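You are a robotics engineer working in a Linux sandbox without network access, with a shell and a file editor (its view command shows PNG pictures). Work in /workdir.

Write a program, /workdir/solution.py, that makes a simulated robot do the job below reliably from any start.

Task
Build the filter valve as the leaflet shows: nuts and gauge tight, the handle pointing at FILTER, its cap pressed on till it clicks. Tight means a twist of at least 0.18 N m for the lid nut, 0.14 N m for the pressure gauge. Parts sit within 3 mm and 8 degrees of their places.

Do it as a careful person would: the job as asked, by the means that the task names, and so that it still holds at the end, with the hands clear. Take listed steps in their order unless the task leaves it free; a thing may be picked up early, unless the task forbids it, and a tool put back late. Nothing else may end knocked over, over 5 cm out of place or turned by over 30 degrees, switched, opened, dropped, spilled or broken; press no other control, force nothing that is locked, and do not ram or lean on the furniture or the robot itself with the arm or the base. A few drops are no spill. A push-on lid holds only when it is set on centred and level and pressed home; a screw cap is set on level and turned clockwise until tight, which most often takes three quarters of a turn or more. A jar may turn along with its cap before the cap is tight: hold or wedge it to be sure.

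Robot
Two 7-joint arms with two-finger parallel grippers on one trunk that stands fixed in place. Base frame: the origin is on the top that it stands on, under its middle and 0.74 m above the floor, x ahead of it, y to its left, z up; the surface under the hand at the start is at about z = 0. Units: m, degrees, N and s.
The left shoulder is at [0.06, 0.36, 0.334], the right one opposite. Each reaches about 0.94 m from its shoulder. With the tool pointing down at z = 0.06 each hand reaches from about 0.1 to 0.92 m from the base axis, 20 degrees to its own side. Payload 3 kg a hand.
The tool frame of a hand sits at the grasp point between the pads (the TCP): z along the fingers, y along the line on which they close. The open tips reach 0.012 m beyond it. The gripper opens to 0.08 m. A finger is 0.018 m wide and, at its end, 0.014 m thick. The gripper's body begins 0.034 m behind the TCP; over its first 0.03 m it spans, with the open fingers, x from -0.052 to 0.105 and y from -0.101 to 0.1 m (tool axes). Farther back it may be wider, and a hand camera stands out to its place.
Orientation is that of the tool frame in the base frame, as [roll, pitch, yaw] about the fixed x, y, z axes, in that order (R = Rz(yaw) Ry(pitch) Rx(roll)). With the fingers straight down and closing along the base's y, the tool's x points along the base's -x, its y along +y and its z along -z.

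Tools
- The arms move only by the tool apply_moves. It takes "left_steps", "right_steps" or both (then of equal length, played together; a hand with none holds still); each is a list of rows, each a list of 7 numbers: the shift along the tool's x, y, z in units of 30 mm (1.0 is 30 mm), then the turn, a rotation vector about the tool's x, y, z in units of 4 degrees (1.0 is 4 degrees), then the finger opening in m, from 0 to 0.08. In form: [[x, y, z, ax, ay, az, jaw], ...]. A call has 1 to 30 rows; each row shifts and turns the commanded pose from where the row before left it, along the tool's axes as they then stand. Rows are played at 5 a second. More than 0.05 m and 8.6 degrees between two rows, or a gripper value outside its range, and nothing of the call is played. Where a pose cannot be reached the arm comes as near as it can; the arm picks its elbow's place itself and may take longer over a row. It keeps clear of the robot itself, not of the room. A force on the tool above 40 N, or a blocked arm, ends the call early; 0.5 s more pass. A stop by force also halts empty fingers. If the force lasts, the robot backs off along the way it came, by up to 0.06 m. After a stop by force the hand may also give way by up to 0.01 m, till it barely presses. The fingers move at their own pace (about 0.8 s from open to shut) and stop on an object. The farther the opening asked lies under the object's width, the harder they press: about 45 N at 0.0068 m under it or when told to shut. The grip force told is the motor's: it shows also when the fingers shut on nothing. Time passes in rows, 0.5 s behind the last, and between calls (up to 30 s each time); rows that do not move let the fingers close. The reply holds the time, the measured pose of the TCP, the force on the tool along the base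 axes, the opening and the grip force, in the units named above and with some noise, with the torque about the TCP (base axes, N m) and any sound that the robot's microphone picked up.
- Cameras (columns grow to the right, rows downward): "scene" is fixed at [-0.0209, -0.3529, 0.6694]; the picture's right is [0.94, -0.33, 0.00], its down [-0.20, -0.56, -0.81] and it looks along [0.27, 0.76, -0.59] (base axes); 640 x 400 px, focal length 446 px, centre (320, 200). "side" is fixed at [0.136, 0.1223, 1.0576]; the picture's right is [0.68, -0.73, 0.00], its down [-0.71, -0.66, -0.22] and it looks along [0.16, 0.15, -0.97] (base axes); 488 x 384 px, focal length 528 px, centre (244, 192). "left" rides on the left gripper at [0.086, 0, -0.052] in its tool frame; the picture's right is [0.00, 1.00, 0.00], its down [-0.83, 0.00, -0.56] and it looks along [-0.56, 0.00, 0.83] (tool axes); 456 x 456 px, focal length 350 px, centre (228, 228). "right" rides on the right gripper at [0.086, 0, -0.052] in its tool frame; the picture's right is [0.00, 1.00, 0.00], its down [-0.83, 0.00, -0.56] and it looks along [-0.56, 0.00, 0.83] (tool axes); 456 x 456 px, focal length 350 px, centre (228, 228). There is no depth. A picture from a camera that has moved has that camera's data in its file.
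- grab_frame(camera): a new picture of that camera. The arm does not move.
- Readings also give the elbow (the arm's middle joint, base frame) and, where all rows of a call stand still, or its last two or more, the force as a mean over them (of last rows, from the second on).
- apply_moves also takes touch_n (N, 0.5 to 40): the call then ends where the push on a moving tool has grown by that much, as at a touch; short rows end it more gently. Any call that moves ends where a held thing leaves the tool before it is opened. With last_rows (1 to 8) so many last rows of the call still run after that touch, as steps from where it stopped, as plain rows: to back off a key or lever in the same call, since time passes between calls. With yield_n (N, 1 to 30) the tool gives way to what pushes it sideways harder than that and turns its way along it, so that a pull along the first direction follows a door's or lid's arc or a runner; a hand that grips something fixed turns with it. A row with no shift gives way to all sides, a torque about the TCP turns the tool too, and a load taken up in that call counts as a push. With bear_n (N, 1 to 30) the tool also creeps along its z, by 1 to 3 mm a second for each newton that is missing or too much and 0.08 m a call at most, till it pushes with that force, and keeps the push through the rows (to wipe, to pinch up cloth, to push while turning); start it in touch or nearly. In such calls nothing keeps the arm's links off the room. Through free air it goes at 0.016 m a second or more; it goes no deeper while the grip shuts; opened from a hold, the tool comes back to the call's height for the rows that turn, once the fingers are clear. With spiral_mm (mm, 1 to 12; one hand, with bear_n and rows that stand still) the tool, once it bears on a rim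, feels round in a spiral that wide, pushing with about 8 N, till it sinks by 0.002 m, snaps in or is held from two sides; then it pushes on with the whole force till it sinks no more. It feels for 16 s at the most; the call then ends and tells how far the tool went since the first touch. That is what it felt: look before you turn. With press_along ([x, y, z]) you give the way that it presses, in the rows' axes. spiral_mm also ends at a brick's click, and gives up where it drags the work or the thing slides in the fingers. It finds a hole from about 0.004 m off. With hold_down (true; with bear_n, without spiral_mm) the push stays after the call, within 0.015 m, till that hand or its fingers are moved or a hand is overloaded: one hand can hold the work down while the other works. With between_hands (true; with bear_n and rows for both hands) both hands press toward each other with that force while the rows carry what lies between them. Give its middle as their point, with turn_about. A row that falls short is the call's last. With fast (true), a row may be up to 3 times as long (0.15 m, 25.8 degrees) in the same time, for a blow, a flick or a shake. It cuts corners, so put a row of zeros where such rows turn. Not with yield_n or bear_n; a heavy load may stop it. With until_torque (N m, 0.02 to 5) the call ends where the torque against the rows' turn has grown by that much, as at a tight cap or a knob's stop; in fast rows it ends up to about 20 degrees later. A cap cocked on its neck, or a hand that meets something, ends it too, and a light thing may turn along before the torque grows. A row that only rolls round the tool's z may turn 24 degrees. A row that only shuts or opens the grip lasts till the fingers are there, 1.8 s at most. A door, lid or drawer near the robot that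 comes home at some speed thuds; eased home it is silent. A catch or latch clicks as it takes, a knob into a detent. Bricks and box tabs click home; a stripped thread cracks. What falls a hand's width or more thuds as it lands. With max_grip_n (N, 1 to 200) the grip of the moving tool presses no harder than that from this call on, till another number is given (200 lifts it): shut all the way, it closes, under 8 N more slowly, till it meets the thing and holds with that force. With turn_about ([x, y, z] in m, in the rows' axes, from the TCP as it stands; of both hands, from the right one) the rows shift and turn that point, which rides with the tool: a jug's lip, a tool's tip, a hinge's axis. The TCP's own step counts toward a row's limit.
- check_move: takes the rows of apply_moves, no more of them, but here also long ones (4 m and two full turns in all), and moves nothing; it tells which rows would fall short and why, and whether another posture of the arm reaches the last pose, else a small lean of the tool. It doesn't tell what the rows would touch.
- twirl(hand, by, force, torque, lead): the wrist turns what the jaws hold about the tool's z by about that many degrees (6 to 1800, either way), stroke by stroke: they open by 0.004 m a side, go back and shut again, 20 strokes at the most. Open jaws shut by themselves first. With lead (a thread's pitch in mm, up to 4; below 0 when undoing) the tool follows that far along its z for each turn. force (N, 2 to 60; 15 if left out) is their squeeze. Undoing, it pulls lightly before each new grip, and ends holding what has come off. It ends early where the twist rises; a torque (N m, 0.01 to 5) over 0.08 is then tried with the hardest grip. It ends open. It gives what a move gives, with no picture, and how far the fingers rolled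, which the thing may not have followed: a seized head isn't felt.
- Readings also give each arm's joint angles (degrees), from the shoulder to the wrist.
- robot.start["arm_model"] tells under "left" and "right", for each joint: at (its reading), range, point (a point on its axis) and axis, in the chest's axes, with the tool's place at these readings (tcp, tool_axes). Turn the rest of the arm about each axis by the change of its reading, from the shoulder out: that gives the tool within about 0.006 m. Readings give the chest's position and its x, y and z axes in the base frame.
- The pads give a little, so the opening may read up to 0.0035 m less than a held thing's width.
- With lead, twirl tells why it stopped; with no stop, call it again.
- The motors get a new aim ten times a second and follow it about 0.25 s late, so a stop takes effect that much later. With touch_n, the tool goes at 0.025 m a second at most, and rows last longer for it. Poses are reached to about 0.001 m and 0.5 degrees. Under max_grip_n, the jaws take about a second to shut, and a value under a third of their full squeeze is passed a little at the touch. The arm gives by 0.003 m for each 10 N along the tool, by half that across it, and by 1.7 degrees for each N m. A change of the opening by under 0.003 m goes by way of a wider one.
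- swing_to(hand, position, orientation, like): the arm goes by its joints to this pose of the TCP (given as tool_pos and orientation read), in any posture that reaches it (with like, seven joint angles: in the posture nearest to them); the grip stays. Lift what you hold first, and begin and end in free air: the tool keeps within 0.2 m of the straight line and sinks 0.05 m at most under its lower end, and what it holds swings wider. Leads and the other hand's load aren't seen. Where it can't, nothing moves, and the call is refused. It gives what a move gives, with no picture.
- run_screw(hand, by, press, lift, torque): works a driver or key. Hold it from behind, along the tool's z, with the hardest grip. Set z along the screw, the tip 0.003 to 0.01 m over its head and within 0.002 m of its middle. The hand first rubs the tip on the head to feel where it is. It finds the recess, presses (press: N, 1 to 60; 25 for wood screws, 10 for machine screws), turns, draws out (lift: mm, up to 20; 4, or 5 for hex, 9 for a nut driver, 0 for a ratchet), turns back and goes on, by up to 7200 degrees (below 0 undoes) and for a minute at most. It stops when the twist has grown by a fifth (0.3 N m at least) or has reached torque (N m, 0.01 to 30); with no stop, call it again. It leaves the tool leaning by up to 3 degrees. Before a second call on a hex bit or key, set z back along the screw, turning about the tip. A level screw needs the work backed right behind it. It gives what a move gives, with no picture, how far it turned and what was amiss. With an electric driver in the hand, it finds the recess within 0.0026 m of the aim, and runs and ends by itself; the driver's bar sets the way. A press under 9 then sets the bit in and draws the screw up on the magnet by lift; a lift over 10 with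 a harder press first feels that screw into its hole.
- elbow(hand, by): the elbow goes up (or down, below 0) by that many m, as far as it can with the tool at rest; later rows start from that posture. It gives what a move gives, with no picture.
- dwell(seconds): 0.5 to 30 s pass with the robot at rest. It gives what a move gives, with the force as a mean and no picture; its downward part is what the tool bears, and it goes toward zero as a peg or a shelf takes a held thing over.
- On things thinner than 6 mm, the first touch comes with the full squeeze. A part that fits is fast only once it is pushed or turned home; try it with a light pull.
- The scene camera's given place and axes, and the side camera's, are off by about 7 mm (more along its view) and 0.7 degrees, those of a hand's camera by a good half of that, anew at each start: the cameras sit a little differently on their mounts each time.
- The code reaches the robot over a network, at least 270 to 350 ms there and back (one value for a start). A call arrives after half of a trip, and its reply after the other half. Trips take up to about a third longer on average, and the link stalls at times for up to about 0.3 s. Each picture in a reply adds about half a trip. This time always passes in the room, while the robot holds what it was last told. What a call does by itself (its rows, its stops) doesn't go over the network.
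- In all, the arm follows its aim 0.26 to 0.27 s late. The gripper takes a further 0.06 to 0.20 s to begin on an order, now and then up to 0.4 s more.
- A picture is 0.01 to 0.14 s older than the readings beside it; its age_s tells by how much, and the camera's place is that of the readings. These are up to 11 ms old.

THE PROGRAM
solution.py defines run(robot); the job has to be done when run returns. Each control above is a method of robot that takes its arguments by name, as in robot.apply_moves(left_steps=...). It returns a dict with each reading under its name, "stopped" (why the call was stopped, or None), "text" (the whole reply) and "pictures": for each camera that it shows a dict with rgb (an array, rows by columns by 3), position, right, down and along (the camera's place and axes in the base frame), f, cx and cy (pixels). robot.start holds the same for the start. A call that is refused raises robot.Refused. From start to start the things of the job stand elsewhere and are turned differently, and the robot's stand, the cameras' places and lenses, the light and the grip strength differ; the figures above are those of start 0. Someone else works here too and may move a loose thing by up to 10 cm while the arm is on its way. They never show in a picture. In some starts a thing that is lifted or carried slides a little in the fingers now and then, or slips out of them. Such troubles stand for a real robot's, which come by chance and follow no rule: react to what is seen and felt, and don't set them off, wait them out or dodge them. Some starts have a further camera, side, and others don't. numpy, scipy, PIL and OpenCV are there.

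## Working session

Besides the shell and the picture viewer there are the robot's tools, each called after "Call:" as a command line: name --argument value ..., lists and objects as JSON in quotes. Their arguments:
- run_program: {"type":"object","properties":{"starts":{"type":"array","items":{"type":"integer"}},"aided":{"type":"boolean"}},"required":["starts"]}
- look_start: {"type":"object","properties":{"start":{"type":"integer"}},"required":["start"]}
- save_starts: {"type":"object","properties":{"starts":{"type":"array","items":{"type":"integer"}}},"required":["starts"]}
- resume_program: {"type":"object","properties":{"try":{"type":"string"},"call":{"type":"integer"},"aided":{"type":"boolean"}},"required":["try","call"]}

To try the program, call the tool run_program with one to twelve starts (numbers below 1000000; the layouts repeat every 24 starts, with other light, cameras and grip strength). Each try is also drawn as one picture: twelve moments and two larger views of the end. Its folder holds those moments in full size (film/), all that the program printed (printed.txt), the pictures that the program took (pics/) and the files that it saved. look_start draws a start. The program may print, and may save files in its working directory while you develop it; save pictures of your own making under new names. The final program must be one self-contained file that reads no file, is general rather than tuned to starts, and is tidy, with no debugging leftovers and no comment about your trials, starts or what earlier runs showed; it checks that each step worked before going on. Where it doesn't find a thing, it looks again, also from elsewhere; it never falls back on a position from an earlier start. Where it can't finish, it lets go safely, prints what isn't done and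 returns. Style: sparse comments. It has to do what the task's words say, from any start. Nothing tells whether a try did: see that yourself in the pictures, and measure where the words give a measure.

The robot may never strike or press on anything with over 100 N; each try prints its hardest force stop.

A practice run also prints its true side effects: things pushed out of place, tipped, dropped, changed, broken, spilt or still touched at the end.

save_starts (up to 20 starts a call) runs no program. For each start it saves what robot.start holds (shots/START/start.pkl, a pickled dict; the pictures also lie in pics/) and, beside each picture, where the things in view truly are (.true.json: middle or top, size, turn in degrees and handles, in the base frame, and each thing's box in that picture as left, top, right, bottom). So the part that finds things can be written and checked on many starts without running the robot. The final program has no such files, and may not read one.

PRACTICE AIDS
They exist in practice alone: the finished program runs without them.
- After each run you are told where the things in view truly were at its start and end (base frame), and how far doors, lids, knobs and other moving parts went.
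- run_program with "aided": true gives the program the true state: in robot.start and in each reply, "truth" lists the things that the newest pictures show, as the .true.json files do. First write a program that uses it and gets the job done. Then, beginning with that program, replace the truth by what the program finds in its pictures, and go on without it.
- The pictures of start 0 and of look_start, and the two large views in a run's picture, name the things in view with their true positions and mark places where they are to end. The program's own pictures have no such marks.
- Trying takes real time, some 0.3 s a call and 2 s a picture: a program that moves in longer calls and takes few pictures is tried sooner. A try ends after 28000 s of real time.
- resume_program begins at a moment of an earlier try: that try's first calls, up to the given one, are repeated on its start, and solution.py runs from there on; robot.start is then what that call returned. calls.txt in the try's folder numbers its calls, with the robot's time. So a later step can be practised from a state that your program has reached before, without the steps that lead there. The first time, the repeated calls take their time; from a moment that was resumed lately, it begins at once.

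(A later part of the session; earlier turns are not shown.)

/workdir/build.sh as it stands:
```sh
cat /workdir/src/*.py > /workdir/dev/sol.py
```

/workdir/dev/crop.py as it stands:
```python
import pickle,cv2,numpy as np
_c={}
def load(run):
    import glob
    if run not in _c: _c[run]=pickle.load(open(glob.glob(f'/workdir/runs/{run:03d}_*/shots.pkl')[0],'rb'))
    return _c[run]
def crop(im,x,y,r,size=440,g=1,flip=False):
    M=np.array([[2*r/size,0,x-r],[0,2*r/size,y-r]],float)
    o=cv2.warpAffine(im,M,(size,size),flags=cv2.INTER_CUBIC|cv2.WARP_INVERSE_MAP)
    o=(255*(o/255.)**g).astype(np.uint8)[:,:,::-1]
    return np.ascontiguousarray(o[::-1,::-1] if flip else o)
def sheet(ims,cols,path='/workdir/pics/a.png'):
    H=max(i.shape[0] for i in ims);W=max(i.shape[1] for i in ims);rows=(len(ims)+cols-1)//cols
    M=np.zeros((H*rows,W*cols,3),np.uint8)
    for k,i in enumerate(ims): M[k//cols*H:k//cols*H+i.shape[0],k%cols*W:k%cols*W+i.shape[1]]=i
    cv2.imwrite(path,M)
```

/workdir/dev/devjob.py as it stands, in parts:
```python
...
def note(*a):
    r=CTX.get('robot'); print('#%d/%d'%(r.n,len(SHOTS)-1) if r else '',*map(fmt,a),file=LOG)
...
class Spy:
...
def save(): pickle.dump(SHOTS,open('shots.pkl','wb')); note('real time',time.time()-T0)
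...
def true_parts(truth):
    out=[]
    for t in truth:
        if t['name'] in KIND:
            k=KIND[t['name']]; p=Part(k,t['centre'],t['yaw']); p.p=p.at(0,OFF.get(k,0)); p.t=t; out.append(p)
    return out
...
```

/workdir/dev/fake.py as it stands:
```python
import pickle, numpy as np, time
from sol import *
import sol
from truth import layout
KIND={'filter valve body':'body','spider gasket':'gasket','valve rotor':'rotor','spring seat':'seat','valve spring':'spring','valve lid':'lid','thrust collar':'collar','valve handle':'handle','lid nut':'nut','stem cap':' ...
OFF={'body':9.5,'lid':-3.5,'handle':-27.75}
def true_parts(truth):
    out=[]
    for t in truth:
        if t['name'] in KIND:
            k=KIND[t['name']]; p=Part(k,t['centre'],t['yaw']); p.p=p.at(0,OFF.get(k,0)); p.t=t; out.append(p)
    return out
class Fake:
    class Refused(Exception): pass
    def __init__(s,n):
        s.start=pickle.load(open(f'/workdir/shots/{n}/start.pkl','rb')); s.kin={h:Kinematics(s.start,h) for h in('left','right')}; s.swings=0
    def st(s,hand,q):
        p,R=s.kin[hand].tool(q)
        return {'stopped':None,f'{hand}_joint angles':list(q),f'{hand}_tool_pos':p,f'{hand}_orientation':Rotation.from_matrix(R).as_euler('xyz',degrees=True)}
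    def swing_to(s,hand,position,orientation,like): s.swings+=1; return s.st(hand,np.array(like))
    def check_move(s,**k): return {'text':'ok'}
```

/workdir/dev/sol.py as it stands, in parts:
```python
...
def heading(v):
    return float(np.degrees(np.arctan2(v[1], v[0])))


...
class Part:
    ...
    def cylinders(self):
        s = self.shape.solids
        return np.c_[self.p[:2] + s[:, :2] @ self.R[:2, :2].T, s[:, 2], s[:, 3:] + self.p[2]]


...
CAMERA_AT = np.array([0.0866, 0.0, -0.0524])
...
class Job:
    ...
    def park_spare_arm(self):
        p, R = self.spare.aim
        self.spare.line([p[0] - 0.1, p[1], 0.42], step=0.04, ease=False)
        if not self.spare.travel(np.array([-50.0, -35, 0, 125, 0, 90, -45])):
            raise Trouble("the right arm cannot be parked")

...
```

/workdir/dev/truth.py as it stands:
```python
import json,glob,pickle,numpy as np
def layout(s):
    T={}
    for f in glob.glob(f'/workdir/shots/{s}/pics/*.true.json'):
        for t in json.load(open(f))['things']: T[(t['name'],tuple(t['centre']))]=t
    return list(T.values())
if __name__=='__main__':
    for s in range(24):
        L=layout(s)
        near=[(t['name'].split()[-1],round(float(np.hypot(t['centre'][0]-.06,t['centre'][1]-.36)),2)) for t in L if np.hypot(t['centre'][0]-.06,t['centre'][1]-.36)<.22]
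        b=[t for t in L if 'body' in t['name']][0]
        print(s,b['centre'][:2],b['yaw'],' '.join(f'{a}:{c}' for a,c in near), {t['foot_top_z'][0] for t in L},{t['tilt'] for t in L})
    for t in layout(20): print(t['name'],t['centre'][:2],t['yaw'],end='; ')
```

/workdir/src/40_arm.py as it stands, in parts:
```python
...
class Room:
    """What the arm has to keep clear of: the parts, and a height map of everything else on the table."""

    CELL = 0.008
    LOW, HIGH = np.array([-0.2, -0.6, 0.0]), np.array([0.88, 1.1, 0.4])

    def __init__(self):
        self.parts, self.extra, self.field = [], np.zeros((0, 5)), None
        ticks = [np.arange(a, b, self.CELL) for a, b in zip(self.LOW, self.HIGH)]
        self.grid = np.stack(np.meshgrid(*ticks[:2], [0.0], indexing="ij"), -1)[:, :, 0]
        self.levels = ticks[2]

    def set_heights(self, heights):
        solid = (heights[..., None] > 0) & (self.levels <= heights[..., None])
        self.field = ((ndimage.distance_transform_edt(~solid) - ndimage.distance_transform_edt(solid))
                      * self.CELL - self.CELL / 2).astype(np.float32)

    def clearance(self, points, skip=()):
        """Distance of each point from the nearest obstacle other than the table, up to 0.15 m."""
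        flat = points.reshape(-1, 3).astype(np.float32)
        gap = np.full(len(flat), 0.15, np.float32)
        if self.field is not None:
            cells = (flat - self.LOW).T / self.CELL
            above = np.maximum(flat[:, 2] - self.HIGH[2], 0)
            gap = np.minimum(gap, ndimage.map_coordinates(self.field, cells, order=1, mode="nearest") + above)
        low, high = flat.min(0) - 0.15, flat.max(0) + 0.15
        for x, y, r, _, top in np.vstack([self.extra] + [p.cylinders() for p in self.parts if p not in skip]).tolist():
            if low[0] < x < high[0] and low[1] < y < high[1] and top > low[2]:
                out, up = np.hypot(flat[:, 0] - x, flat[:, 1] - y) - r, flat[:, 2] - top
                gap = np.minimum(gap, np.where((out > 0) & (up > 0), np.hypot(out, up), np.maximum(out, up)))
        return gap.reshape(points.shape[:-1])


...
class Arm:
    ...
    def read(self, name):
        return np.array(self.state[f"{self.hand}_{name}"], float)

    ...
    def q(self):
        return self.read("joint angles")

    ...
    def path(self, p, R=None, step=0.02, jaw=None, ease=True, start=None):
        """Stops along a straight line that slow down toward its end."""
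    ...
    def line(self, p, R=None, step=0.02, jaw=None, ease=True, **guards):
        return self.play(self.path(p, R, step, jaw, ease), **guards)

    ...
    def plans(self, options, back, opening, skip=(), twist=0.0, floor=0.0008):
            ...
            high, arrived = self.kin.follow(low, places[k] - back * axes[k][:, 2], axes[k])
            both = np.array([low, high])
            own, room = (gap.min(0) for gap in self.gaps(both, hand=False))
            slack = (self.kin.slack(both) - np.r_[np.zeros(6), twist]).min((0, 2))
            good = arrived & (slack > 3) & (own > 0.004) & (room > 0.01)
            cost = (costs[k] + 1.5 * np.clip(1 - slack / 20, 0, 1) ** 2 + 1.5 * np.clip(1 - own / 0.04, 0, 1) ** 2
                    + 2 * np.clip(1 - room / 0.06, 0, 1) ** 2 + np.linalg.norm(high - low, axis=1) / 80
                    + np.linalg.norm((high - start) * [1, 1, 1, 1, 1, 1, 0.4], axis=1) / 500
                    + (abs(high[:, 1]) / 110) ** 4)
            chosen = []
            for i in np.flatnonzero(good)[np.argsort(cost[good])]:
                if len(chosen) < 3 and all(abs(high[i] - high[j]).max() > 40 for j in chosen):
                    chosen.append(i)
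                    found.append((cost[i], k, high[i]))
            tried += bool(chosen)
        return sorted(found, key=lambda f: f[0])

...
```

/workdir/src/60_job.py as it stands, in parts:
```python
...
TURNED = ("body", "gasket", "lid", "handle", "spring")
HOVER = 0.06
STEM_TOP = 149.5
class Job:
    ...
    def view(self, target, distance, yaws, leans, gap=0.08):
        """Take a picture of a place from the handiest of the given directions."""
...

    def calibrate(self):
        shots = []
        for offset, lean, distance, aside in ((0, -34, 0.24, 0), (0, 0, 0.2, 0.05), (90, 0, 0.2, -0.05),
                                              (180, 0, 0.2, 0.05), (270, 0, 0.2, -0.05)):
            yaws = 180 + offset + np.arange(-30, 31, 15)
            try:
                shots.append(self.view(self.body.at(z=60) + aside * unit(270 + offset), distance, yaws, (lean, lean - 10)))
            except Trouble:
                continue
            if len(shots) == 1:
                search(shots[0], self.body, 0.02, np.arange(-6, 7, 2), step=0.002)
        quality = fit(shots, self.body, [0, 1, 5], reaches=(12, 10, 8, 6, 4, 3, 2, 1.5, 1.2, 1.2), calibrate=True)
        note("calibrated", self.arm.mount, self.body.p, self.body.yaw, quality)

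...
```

View /workdir/pics/a.png

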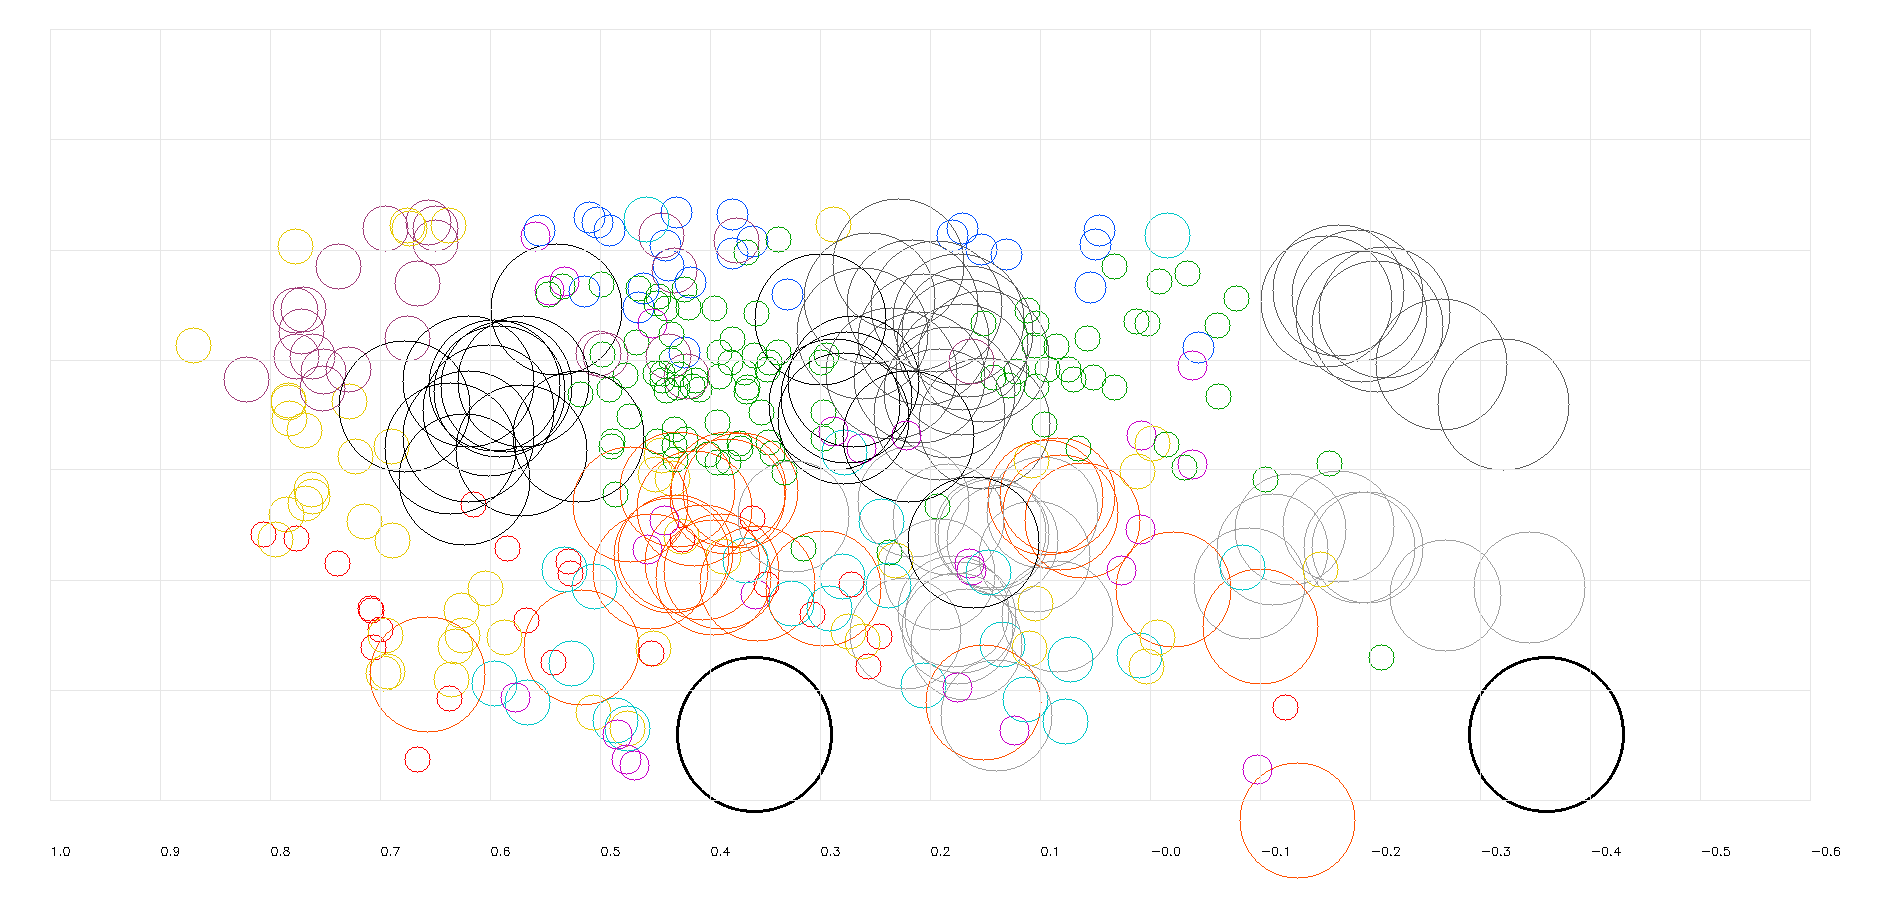

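```bash
cd /workdir; python - <<'E'
import re
s=open('src/40_arm.py').read()
s=s.replace('''    LOW, HIGH = np.array([-0.2, -0.6, 0.0]), np.array([0.88, 1.1, 0.4])

    def __init__(self):
        self.parts, self.extra, self.field = [], np.zeros((0, 5)), None
        ticks = [np.arange(a, b, self.CELL) for a, b in zip(self.LOW, self.HIGH)]
        self.grid = np.stack(np.meshgrid(*ticks[:2], [0.0], indexing="ij"), -1)[:, :, 0]
        self.levels = ticks[2]
''','''    LOW, HIGH = np.array([-0.2, -0.6, 0.0]), np.array([0.88, 1.1, 0.4])
    # The trunk, which leans back, as upright cylinders.
    MAST = np.array([(x, 0, 0.04, 0, 0.11) for x in (-0.05, 0, 0.035)]
                    + [(-0.03 * k, 0, 0.025, 0, 0.16 + 0.15 * k) for k in range(7)])

    def __init__(self):
        self.parts = []
        ticks = [np.arange(a, b, self.CELL) for a, b in zip(self.LOW, self.HIGH)]
        self.grid = np.stack(np.meshgrid(*ticks[:2], [0.0], indexing="ij"), -1)[:, :, 0]
        self.levels = ticks[2]
        self.set_heights(np.where(self.grid[..., 0] > 0.5, 0.27, 0.12))
''')
s=s.replace('''        gap = np.full(len(flat), 0.15, np.float32)
        if self.field is not None:
            cells = (flat - self.LOW).T / self.CELL
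            above = np.maximum(flat[:, 2] - self.HIGH[2], 0)
            gap = np.minimum(gap, ndimage.map_coordinates(self.field, cells, order=1, mode="nearest") + above)
''','''        gap = ndimage.map_coordinates(self.field, (flat - self.LOW).T / self.CELL, order=1, mode="nearest")
        gap = np.minimum(gap + np.maximum(flat[:, 2] - self.HIGH[2], 0), 0.15)
''').replace("np.vstack([self.extra] +","np.vstack([self.MAST] +")
open('src/40_arm.py','w').write(s)
s=open('src/60_job.py').read()
s=s.replace('''    def calibrate(self):''','''    def overview(self, xy):
        return self.view(np.array([*xy, 0.0]), 0.43, np.arange(0, 360, 20), (-34, -24, -14))

    def calibrate(self):''')
s=s.replace('''HOVER = 0.06''','''LOOKOUTS = [(0.12, 0.7), (0.4, 0.72), (0.42, 0.42), (0.42, 0.12), (0.4, -0.18), (0.16, -0.14), (0.17, 0.12)]
HOVER = 0.06''')
open('src/60_job.py','w').write(s)
E
sh build.sh; cat > dev/t12.py <<'E'
from fake import *
import sys
for n in map(int,sys.argv[1:]):
    r=Fake(n); J=Job(r); A=J.arm
    A.state.update(r.st('right',np.array([-50.0, -35, 0, 125, 0, 90, -45])))
    A.line=lambda *a,**k:None; A.shot=lambda:None
    for xy in LOOKOUTS:
        t=time.time(); r.swings=0
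        try:
            J.overview(xy); p,R=A.pose; print(n,xy,r.swings,A.q.round(),(p+R@CAMERA_AT).round(2),round(heading(R[:,0])),round(np.degrees(np.arccos(-R[2,2]))),'%.1f'%(time.time()-t))
        except Trouble: print(n,xy,'X')
E
cd dev; python t12.py 0 1 23
```

```text
0 (0.12, 0.7) 1 [-37. -18. -24. 134. -27.  91. -31.] [0.12 0.7  0.43] -160 34 0.2
0 (0.4, 0.72) 1 [-27. -11.  -4. 133. -40.  64. -71.] [0.4  0.72 0.43] 120 34 0.1
0 (0.42, 0.42) 1 [-11. -18.  19. 136. -21.  82. -47.] [0.42 0.42 0.43] 120 34 0.2
0 (0.42, 0.12) 1 [ 10. -16.  39. 134. -24.  72. -63.] [0.42 0.12 0.43] 60 34 0.2
0 (0.4, -0.18) 1 [ 14.  12.  57. 114. -51.  58. -83.] [ 0.4  -0.18  0.43] 0 34 0.1
0 (0.16, -0.14) 1 [ 11.  21.  63. 104.   9.  87.  53.] [ 0.16 -0.14  0.43] 160 34 0.2
0 (0.17, 0.12) 1 [ 20. -27.  39. 137.  12.  99. -11.] [0.17 0.12 0.43] 120 34 0.2
1 (0.12, 0.7) 1 [-79. -26.  19. 144. -22.  78. -55.] [0.12 0.7  0.43] -180 34 0.2
1 (0.4, 0.72) 1 [-57. -12.  25. 133. -34.  60. -75.] [0.4  0.72 0.43] 120 34 0.1
1 (0.42, 0.42) 1 [-37. -23.  43. 137. -13.  79. -55.] [0.42 0.42 0.43] 120 34 0.2
1 (0.42, 0.12) 1 [-21. -12.  67. 123. -17.  82. -51.] [0.42 0.12 0.43] 80 34 0.2
1 (0.4, -0.18) 1 [ -16.    5.   81.  124.  -47.   39. -103.] [ 0.4  -0.18  0.43] -20 34 0.1
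1 (0.16, -0.14) 1 [ -51.   34.  134.  150.  -66.   39. -111.] [ 0.16 -0.14  0.43] -60 34 0.2
1 (0.17, 0.12) 2 [-55.  35. 145. 144. -30. 101. -15.] [0.17 0.12 0.43] 60 34 0.2
23 (0.12, 0.7) 2 [-33. -13. -33. 128. -20.  95. -19.] [0.12 0.7  0.43] -140 34 0.2
23 (0.4, 0.72) 1 [ -9.   6. -24. 111. -24.  86. -47.] [0.4  0.72 0.43] 160 34 0.2
23 (0.42, 0.42) 1 [  1. -10.   4. 128. -18.  91. -31.] [0.42 0.42 0.43] 140 34 0.2
23 (0.42, 0.12) 1 [ 29. -13.  21. 133. -28.  74. -59.] [0.42 0.12 0.43] 60 34 0.2
23 (0.4, -0.18) 1 [ 47.   7.  21. 114. -43.  54. -87.] [ 0.4  -0.18  0.43] 0 34 0.1
23 (0.16, -0.14) 1 [  72.  -25.    8.  154.  -24.   20. -139.] [ 0.16 -0.14  0.43] -60 34 0.2
23 (0.17, 0.12) 2 [ 73. -29.  11. 146. -15.  91. -35.] [0.17 0.12 0.43] 60 34 0.2
```

```bash
cd /workdir; python - <<'E'
s=open('src/40_arm.py').read()
s=s.replace("+ (abs(high[:, 1]) / 110) ** 4)","+ (abs(high[:, 1]) / 110) ** 4 + 0.5 * (high[:, 2] / 120) ** 2)")
open('src/40_arm.py','w').write(s)
E
sh build.sh; cd dev; python t12.py 1 | cut -c1-120; cd ..; cat > solution.py <<'E'
import sys; sys.path.insert(0,'/workdir/dev')
from devjob import *
def run(robot):
    r=Spy(robot); J=Job(r); CTX['job']=J; A=J.arm; note('t0',time.time()%10000)
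    try:
        p=A.aim[0]; A.line([p[0],p[1],max(p[2],.34)],step=.04,ease=False)
        J.park_spare_arm(); T={}
        for xy in LOOKOUTS:
            try: J.overview(xy)
            except Trouble as e: note('no view',xy,str(e)); continue
            for p in true_parts(r.truth): T[(p.kind,*p.p.round(2))]=p
        J.room.parts=list(T.values()); J.room.set_heights(np.clip((J.room.grid[...,0]-.5)*3,0,.27))
        J.body=[p for p in J.room.parts if p.kind=='body'][0]
        J.calibrate(); note('t1',time.time()%10000, A.state['clock'])
    except Trouble as e: note('TROUBLE',str(e))
    finally: save()
E
```

```text
1 (0.12, 0.7) 1 [-66. -24.   7. 143. -27.  80. -51.] [0.12 0.7  0.43] 180 34 0.2
1 (0.4, 0.72) 1 [-57. -12.  25. 133. -34.  60. -75.] [0.4  0.72 0.43] 120 34 0.1
1 (0.42, 0.42) 1 [-11. -18.  19. 136. -21.  82. -47.] [0.42 0.42 0.43] 120 34 0.2
1 (0.42, 0.12) 1 [ 29. -13.  21. 133. -28.  74. -59.] [0.42 0.12 0.43] 60 34 0.2
1 (0.4, -0.18) 1 [ 48.   7.  21. 114. -43.  54. -87.] [ 0.4  -0.18  0.43] 0 34 0.1
1 (0.16, -0.14) 1 [  77.  -25.    3.  154.  -29.   21. -135.] [ 0.16 -0.14  0.43] -60 34 0.2
1 (0.17, 0.12) 2 [ 84. -29.   1. 146. -18.  92. -31.] [0.17 0.12 0.43] 60 34 0.2
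```

Call:
run_program --starts '[1,6,8,12,20,23]' --aided true

```text
start 1: the program ran to its end; ended at 63 s after 42 calls; force stops 0; side effects: none; picture: runs/021_start1/film.png
truly, at the start (base frame, m): filter valve body middle [0.308, 0.571, 0.041], turned -89.0 degrees; spider gasket middle [0.208, 0.39, 0.009], turned -70.0 degrees; valve rotor middle [0.151, 0.222, 0.05], turned 158.0 degrees; spring seat middle [0.253, 0.714, 0.004], turned -30.0 degrees; spring seat middle [0.065, 0.475, 0.004], turned 63.0 degrees; valve spring middle [0.32, 0.262, 0.01], turned -100.0 degrees; valve lid middle [0.346, 0.15, 0.028], turned -93.0 degrees; thrust collar middle [0.106, 0.596, 0.004], turned -129.0 degrees; valve handle middle [0.459, 0.357, 0.009], turned 1.0 degrees; lid nut middle [0.469, 0.499, 0.008], turned -29.0 degrees; lid nut middle [0.307, 0.393, 0.008], turned -96.0 degrees; lid nut middle [0.385, 0.391, 0.008], turned 165.0 degrees; lid nut middle [0.451, 0.449, 0.008], turned -82.0 degrees; stem cap middle [0.238, 0.776, 0.006], turned 81.0 degrees; pressure gauge middle [0.426, 0.771, 0.015], turned -137.0 degrees; carton of backwash hose middle [0.605, -0.05, 0.04], turned -92.0 degrees
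truly, at the end (base frame, m): filter valve body middle [0.308, 0.571, 0.041], turned -89.0 degrees; spider gasket middle [0.208, 0.39, 0.009], turned -70.0 degrees; valve rotor middle [0.151, 0.222, 0.05], turned 158.0 degrees; spring seat middle [0.253, 0.714, 0.004], turned -30.0 degrees; spring seat middle [0.065, 0.475, 0.004], turned 63.0 degrees; valve spring middle [0.32, 0.262, 0.01], turned -100.0 degrees; valve lid middle [0.346, 0.15, 0.028], turned -93.0 degrees; thrust collar middle [0.106, 0.596, 0.004], turned -129.0 degrees; valve handle middle [0.459, 0.357, 0.009], turned 1.0 degrees; lid nut middle [0.469, 0.499, 0.008], turned -29.0 degrees; lid nut middle [0.307, 0.393, 0.008], turned -96.0 degrees; lid nut middle [0.385, 0.391, 0.008], turned 165.0 degrees; lid nut middle [0.451, 0.449, 0.008], turned -82.0 degrees; stem cap middle [0.238, 0.776, 0.006], turned 81.0 degrees; pressure gauge middle [0.426, 0.771, 0.015], turned -137.0 degrees; filter valve leaflet middle [0.611, 0.375, 0.133], turned -91.0 degrees

start 6: the program ran to its end; ended at 59 s after 39 calls; force stops 0; side effects: none; picture: runs/021_start6/film.png
truly, at the start (base frame, m): filter valve body middle [0.427, 0.3, 0.041], turned -90.0 degrees; spider gasket middle [0.277, 0.084, 0.009], turned -72.0 degrees; valve rotor middle [0.249, -0.171, 0.05], turned -74.0 degrees; spring seat middle [0.24, 0.426, 0.004], turned -36.0 degrees; spring seat middle [0.138, 0.11, 0.004], turned 89.0 degrees; valve spring middle [0.305, -0.039, 0.01], turned 116.0 degrees; valve lid middle [0.443, -0.217, 0.028], turned 179.0 degrees; thrust collar middle [0.071, 0.077, 0.004], turned -147.0 degrees; valve handle middle [0.491, 0.103, 0.009], turned 170.0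 degrees; lid nut middle [0.267, 0.193, 0.008], turned -60.0 degrees; lid nut middle [0.384, 0.051, 0.008], turned -145.0 degrees; lid nut middle [0.39, 0.121, 0.008], turned 55.0 degrees; lid nut middle [0.435, 0.012, 0.008], turned -80.0 degrees; stem cap middle [0.149, 0.246, 0.006], turned 39.0 degrees; pressure gauge middle [0.406, 0.501, 0.015], turned -154.0 degrees; filter valve leaflet middle [0.663, 0.077, 0.133], turned -89.0 degrees
truly, at the end (base frame, m): filter valve body middle [0.427, 0.3, 0.041], turned -90.0 degrees; spider gasket middle [0.277, 0.084, 0.009], turned -72.0 degrees; valve rotor middle [0.249, -0.171, 0.05], turned -74.0 degrees; spring seat middle [0.24, 0.426, 0.004], turned -36.0 degrees; spring seat middle [0.138, 0.11, 0.004], turned 89.0 degrees; valve spring middle [0.305, -0.039, 0.01], turned 116.0 degrees; valve lid middle [0.443, -0.217, 0.028], turned 179.0 degrees; thrust collar middle [0.071, 0.077, 0.004], turned -147.0 degrees; valve handle middle [0.491, 0.103, 0.009], turned 170.0 degrees; lid nut middle [0.267, 0.193, 0.008], turned -60.0 degrees; lid nut middle [0.384, 0.051, 0.008], turned -145.0 degrees; lid nut middle [0.39, 0.121, 0.008], turned 55.0 degrees; lid nut middle [0.435, 0.012, 0.008], turned -80.0 degrees; stem cap middle [0.149, 0.246, 0.006], turned 39.0 degrees; pressure gauge middle [0.406, 0.501, 0.015], turned -154.0 degrees; carton of filter cartridges middle [0.655, 0.51, 0.06], turned -87.0 degrees

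start 8: the program ran to its end; ended at 70 s after 44 calls; force stops 0; side effects: none; picture: runs/021_start8/film.png
truly, at the start (base frame, m): filter valve body middle [0.366, 0.585, 0.041], turned -88.0 degrees; spider gasket middle [0.265, 0.414, 0.009], turned -84.0 degrees; valve rotor middle [0.171, 0.179, 0.05], turned -69.0 degrees; spring seat middle [0.361, 0.783, 0.004], turned 115.0 degrees; spring seat middle [0.192, 0.604, 0.004], turned -53.0 degrees; valve spring middle [0.433, 0.452, 0.01], turned -15.0 degrees; valve lid middle [0.367, 0.181, 0.028], turned 109.0 degrees; thrust collar middle [0.065, 0.475, 0.004], turned -89.0 degrees; valve handle middle [0.52, 0.464, 0.009], turned -176.0 degrees; lid nut middle [0.381, 0.443, 0.008], turned -76.0 degrees; lid nut middle [0.51, 0.338, 0.008], turned -74.0 degrees; lid nut middle [0.407, 0.391, 0.008], turned -175.0 degrees; lid nut middle [0.391, 0.348, 0.008], turned -79.0 degrees; stem cap middle [0.206, 0.527, 0.006], turned 96.0 degrees; pressure gauge middle [0.445, 0.777, 0.015], turned 92.0 degrees; carton of backwash hose middle [0.655, -0.05, 0.04], turned -92.0 degrees
truly, at the end (base frame, m): filter valve body middle [0.366, 0.585, 0.041], turned -88.0 degrees; spider gasket middle [0.265, 0.414, 0.009], turned -84.0 degrees; valve rotor middle [0.171, 0.179, 0.05], turned -69.0 degrees; spring seat middle [0.361, 0.783, 0.004], turned 115.0 degrees; spring seat middle [0.192, 0.604, 0.004], turned -53.0 degrees; valve spring middle [0.433, 0.452, 0.01], turned -15.0 degrees; valve lid middle [0.367, 0.181, 0.028], turned 109.0 degrees; thrust collar middle [0.065, 0.475, 0.004], turned -89.0 degrees; valve handle middle [0.52, 0.464, 0.009], turned -176.0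 degrees; lid nut middle [0.381, 0.443, 0.008], turned -76.0 degrees; lid nut middle [0.51, 0.338, 0.008], turned -74.0 degrees; lid nut middle [0.407, 0.391, 0.008], turned -175.0 degrees; lid nut middle [0.391, 0.348, 0.008], turned -79.0 degrees; stem cap middle [0.206, 0.527, 0.006], turned 96.0 degrees; pressure gauge middle [0.445, 0.777, 0.015], turned 92.0 degrees; carton of filter cartridges middle [0.655, 0.81, 0.06], turned -87.0 degrees

start 12: the program ran to its end; ended at 60 s after 43 calls; force stops 0; side effects: none; picture: runs/021_start12/film.png
truly, at the start (base frame, m): filter valve body middle [0.321, 0.22, 0.041], turned -90.0 degrees; spider gasket middle [0.191, -0.021, 0.009], turned -24.0 degrees; valve rotor middle [0.23, -0.19, 0.05], turned 17.0 degrees; spring seat middle [0.144, 0.261, 0.004], turned -20.0 degrees; spring seat middle [0.179, 0.104, 0.004], turned 119.0 degrees; valve spring middle [0.028, -0.098, 0.01], turned 18.0 degrees; valve lid middle [0.399, -0.265, 0.028], turned -89.0 degrees; thrust collar middle [0.091, 0.113, 0.004], turned -141.0 degrees; valve handle middle [0.456, 0.028, 0.009], turned 160.0 degrees; lid nut middle [0.32, 0.065, 0.008], turned -86.0 degrees; lid nut middle [0.302, -0.031, 0.008], turned -26.0 degrees; lid nut middle [0.382, 0.07, 0.008], turned -90.0 degrees; lid nut middle [0.456, -0.079, 0.008], turned 167.0 degrees; stem cap middle [0.256, 0.361, 0.006], turned -128.0 degrees; pressure gauge middle [0.403, 0.438, 0.015], turned -57.0 degrees; carton of filter cartridges middle [0.605, 0.46, 0.06], turned -87.0 degrees
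truly, at the end (base frame, m): filter valve body middle [0.321, 0.22, 0.041], turned -90.0 degrees; spider gasket middle [0.191, -0.021, 0.009], turned -24.0 degrees; valve rotor middle [0.23, -0.19, 0.05], turned 17.0 degrees; spring seat middle [0.144, 0.261, 0.004], turned -20.0 degrees; spring seat middle [0.179, 0.104, 0.004], turned 119.0 degrees; valve spring middle [0.028, -0.098, 0.01], turned 18.0 degrees; valve lid middle [0.399, -0.265, 0.028], turned -89.0 degrees; thrust collar middle [0.091, 0.113, 0.004], turned -141.0 degrees; valve handle middle [0.456, 0.028, 0.009], turned 160.0 degrees; lid nut middle [0.32, 0.065, 0.008], turned -86.0 degrees; lid nut middle [0.302, -0.031, 0.008], turned -26.0 degrees; lid nut middle [0.382, 0.07, 0.008], turned -90.0 degrees; lid nut middle [0.456, -0.079, 0.008], turned 167.0 degrees; stem cap middle [0.256, 0.361, 0.006], turned -128.0 degrees; pressure gauge middle [0.403, 0.438, 0.015], turned -57.0 degrees; filter valve leaflet middle [0.614, 0.035, 0.133], turned -91.0 degrees

start 20: the program ran to its end; ended at 77 s after 52 calls; force stops 0; side effects: none; picture: runs/021_start20/film.png
truly, at the start (base frame, m): filter valve body middle [0.358, 0.277, 0.041], turned -7.0 degrees; spider gasket middle [0.158, -0.1, 0.009], turned -113.0 degrees; valve rotor middle [0.186, -0.269, 0.05], turned 73.0 degrees; spring seat middle [0.299, 0.011, 0.004], turned -6.0 degrees; spring seat middle [0.309, 0.108, 0.004], turned 126.0 degrees; valve spring middle [0.209, 0.026, 0.01], turned -29.0 degrees; valve lid middle [0.443, -0.192, 0.028], turned -83.0 degrees; thrust collar middle [0.207, 0.147, 0.004], turned -139.0 degrees; valve handle middle [0.507, 0.022, 0.009], turned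 -176.0 degrees; lid nut middle [0.375, 0.032, 0.008], turned -83.0 degrees; lid nut middle [0.367, -0.062, 0.008], turned -90.0 degrees; lid nut middle [0.412, 0.085, 0.008], turned 128.0 degrees; lid nut middle [0.431, -0.061, 0.008], turned -81.0 degrees; stem cap middle [0.196, 0.271, 0.006], turned -94.0 degrees; pressure gauge middle [0.509, 0.376, 0.015], turned 45.0 degrees; carton of filter cartridges middle [0.655, 0.41, 0.06], turned -87.0 degrees
truly, at the end (base frame, m): filter valve body middle [0.358, 0.277, 0.041], turned -7.0 degrees; spider gasket middle [0.158, -0.1, 0.009], turned -113.0 degrees; valve rotor middle [0.186, -0.269, 0.05], turned 73.0 degrees; spring seat middle [0.299, 0.011, 0.004], turned -6.0 degrees; spring seat middle [0.309, 0.108, 0.004], turned 126.0 degrees; valve spring middle [0.209, 0.026, 0.01], turned -29.0 degrees; valve lid middle [0.443, -0.192, 0.028], turned -83.0 degrees; thrust collar middle [0.207, 0.147, 0.004], turned -139.0 degrees; valve handle middle [0.507, 0.022, 0.009], turned -176.0 degrees; lid nut middle [0.375, 0.032, 0.008], turned -83.0 degrees; lid nut middle [0.367, -0.062, 0.008], turned -90.0 degrees; lid nut middle [0.412, 0.085, 0.008], turned 128.0 degrees; lid nut middle [0.431, -0.061, 0.008], turned -81.0 degrees; stem cap middle [0.196, 0.271, 0.006], turned -94.0 degrees; pressure gauge middle [0.509, 0.376, 0.015], turned 45.0 degrees; carton of filter cartridges middle [0.655, 0.41, 0.06], turned -87.0 degrees

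start 23: the program ran to its end; ended at 67 s after 44 calls; force stops 0; side effects: none; picture: runs/021_start23/film.png
truly, at the start (base frame, m): filter valve body middle [0.236, 0.17, 0.041], turned 170.0 degrees; spider gasket middle [-0.019, -0.134, 0.009], turned 96.0 degrees; valve rotor middle [0.193, -0.345, 0.05], turned 162.0 degrees; spring seat middle [0.148, -0.007, 0.004], turned 76.0 degrees; spring seat middle [0.21, -0.155, 0.004], turned 139.0 degrees; valve spring middle [0.246, 0.009, 0.01], turned -30.0 degrees; valve lid middle [0.36, -0.318, 0.028], turned -8.0 degrees; thrust collar middle [0.211, -0.084, 0.004], turned -42.0 degrees; valve handle middle [0.402, -0.07, 0.009], turned 160.0 degrees; lid nut middle [0.323, -0.015, 0.008], turned -100.0 degrees; lid nut middle [0.13, -0.21, 0.008], turned 40.0 degrees; lid nut middle [0.291, -0.105, 0.008], turned -66.0 degrees; lid nut middle [0.306, -0.163, 0.008], turned -114.0 degrees; stem cap middle [0.084, -0.123, 0.006], turned -107.0 degrees; pressure gauge middle [0.399, 0.162, 0.015], turned 82.0 degrees; carton of filter cartridges middle [0.555, 0.31, 0.06], turned -87.0 degrees
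truly, at the end (base frame, m): filter valve body middle [0.236, 0.17, 0.041], turned 170.0 degrees; spider gasket middle [-0.019, -0.134, 0.009], turned 96.0 degrees; valve rotor middle [0.193, -0.345, 0.05], turned 162.0 degrees; spring seat middle [0.148, -0.007, 0.004], turned 76.0 degrees; spring seat middle [0.21, -0.155, 0.004], turned 139.0 degrees; valve spring middle [0.246, 0.009, 0.01], turned -30.0 degrees; valve lid middle [0.36, -0.318, 0.028], turned -8.0 degrees; thrust collar middle [0.211, -0.084, 0.004], turned -42.0 degrees; valve handle middle [0.402, -0.07, 0.009], turned 160.0 degrees; lid nut middle [0.323, -0.015, 0.008], turned -100.0 degrees; lid nut middle [0.13, -0.21, 0.008], turned 40.0 degrees; lid nut middle [0.291, -0.105, 0.008], turned -66.0 degrees; lid nut middle [0.306, -0.163, 0.008], turned -114.0 degrees; stem cap middle [0.084, -0.123, 0.006], turned -107.0 degrees; pressure gauge middle [0.399, 0.162, 0.015], turned 82.0 degrees; carton of filter cartridges middle [0.555, 0.31, 0.06], turned -87.0 degrees
```

```bash
cd /workdir; tail -n 8 runs/02[1-6]*/log.txt
```

```text
==> runs/021_start1/log.txt <==
#0/-1 t0 3124.3
#2/-1    >> right joints allow a turn about the tool's z of [70.0, -250.0]
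#42/11 calibrated [1.3 0.303 -2.5 -0.123 -0.586 -0.249] [0.318 0.571 0] -89.4 0.845
#42/11 t1 3160.3 62.2
#42/11 real time 36.3

==> runs/021_start12/log.txt <==
#0/-1 t0 3123.8
#2/-1    >> right joints allow a turn about the tool's z of [100.0, -230.0]
#43/11 calibrated [1.9 -1.9 -1.6 -0.0388 0.0277 0.0805] [0.33 0.221 0] -90.2 0.767
#43/11 t1 3160.9 59.9
#43/11 real time 37.5

==> runs/021_start20/log.txt <==
#2/-1    >> right joints allow a turn about the tool's z of [100.0, -290.0]
#33/8 refused swing_to it found no way there; nothing moved
#34/8 refused swing_to it found no way there; nothing moved
#35/8 refused swing_to it found no way there; nothing moved
#35/8 refused swing_to it found no way there; nothing moved
#48/11 calibrated [0.391 -0.871 2.6 -0.35 0.0541 0.199] [0.359 0.286 0] -7.1 0.803
#48/11 t1 3189.5 76.4
#48/11 real time 53.1

==> runs/021_start23/log.txt <==
#0/-1 t0 3123.8
#2/-1    >> right joints allow a turn about the tool's z of [160.0, -280.0]
#44/11 calibrated [-1.6 -1.4 7.3 0.0123 0.0505 -0.221] [0.234 0.161 0] 170.1 0.835
#44/11 t1 3164.6 66.6
#44/11 real time 41.2

==> runs/021_start6/log.txt <==
#0/-1 t0 3136.8
#2/-1    >> right joints allow a turn about the tool's z of [80.0, -250.0]
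#39/10 calibrated [3.0 -1.6 -3.0 -0.443 -0.016 -0.136] [0.437 0.3 0] -90.2 0.806
#39/10 t1 3176.2 58.3
#39/10 real time 39.8

==> runs/021_start8/log.txt <==
#0/-1 t0 3124.6
#2/-1    >> right joints allow a turn about the tool's z of [70.0, -250.0]
#44/11 calibrated [-2.2 -1.1 -5.1 0.232 -0.0109 -0.0967] [0.375 0.585 0] -88.4 0.75
#44/11 t1 3169.0 69.6
#44/11 real time 44.6
```

```bash
cd /workdir; cat > dev/t13.py <<'E'
import pickle,sys,numpy as np,cv2
from crop import sheet
ims=[]
for d in sys.argv[1:]:
    S=pickle.load(open(f'/workdir/runs/{d}/shots.pkl','rb'))
    for p in S[:7]: ims.append(cv2.resize(np.ascontiguousarray(p['rgb'][:,:,::-1]),None,fx=.6,fy=.6,interpolation=cv2.INTER_AREA))
sheet(ims,7)
E
cd dev; python t13.py 021_start1 021_start6 021_start12 021_start20 021_start23
```

```text
(no output)
```

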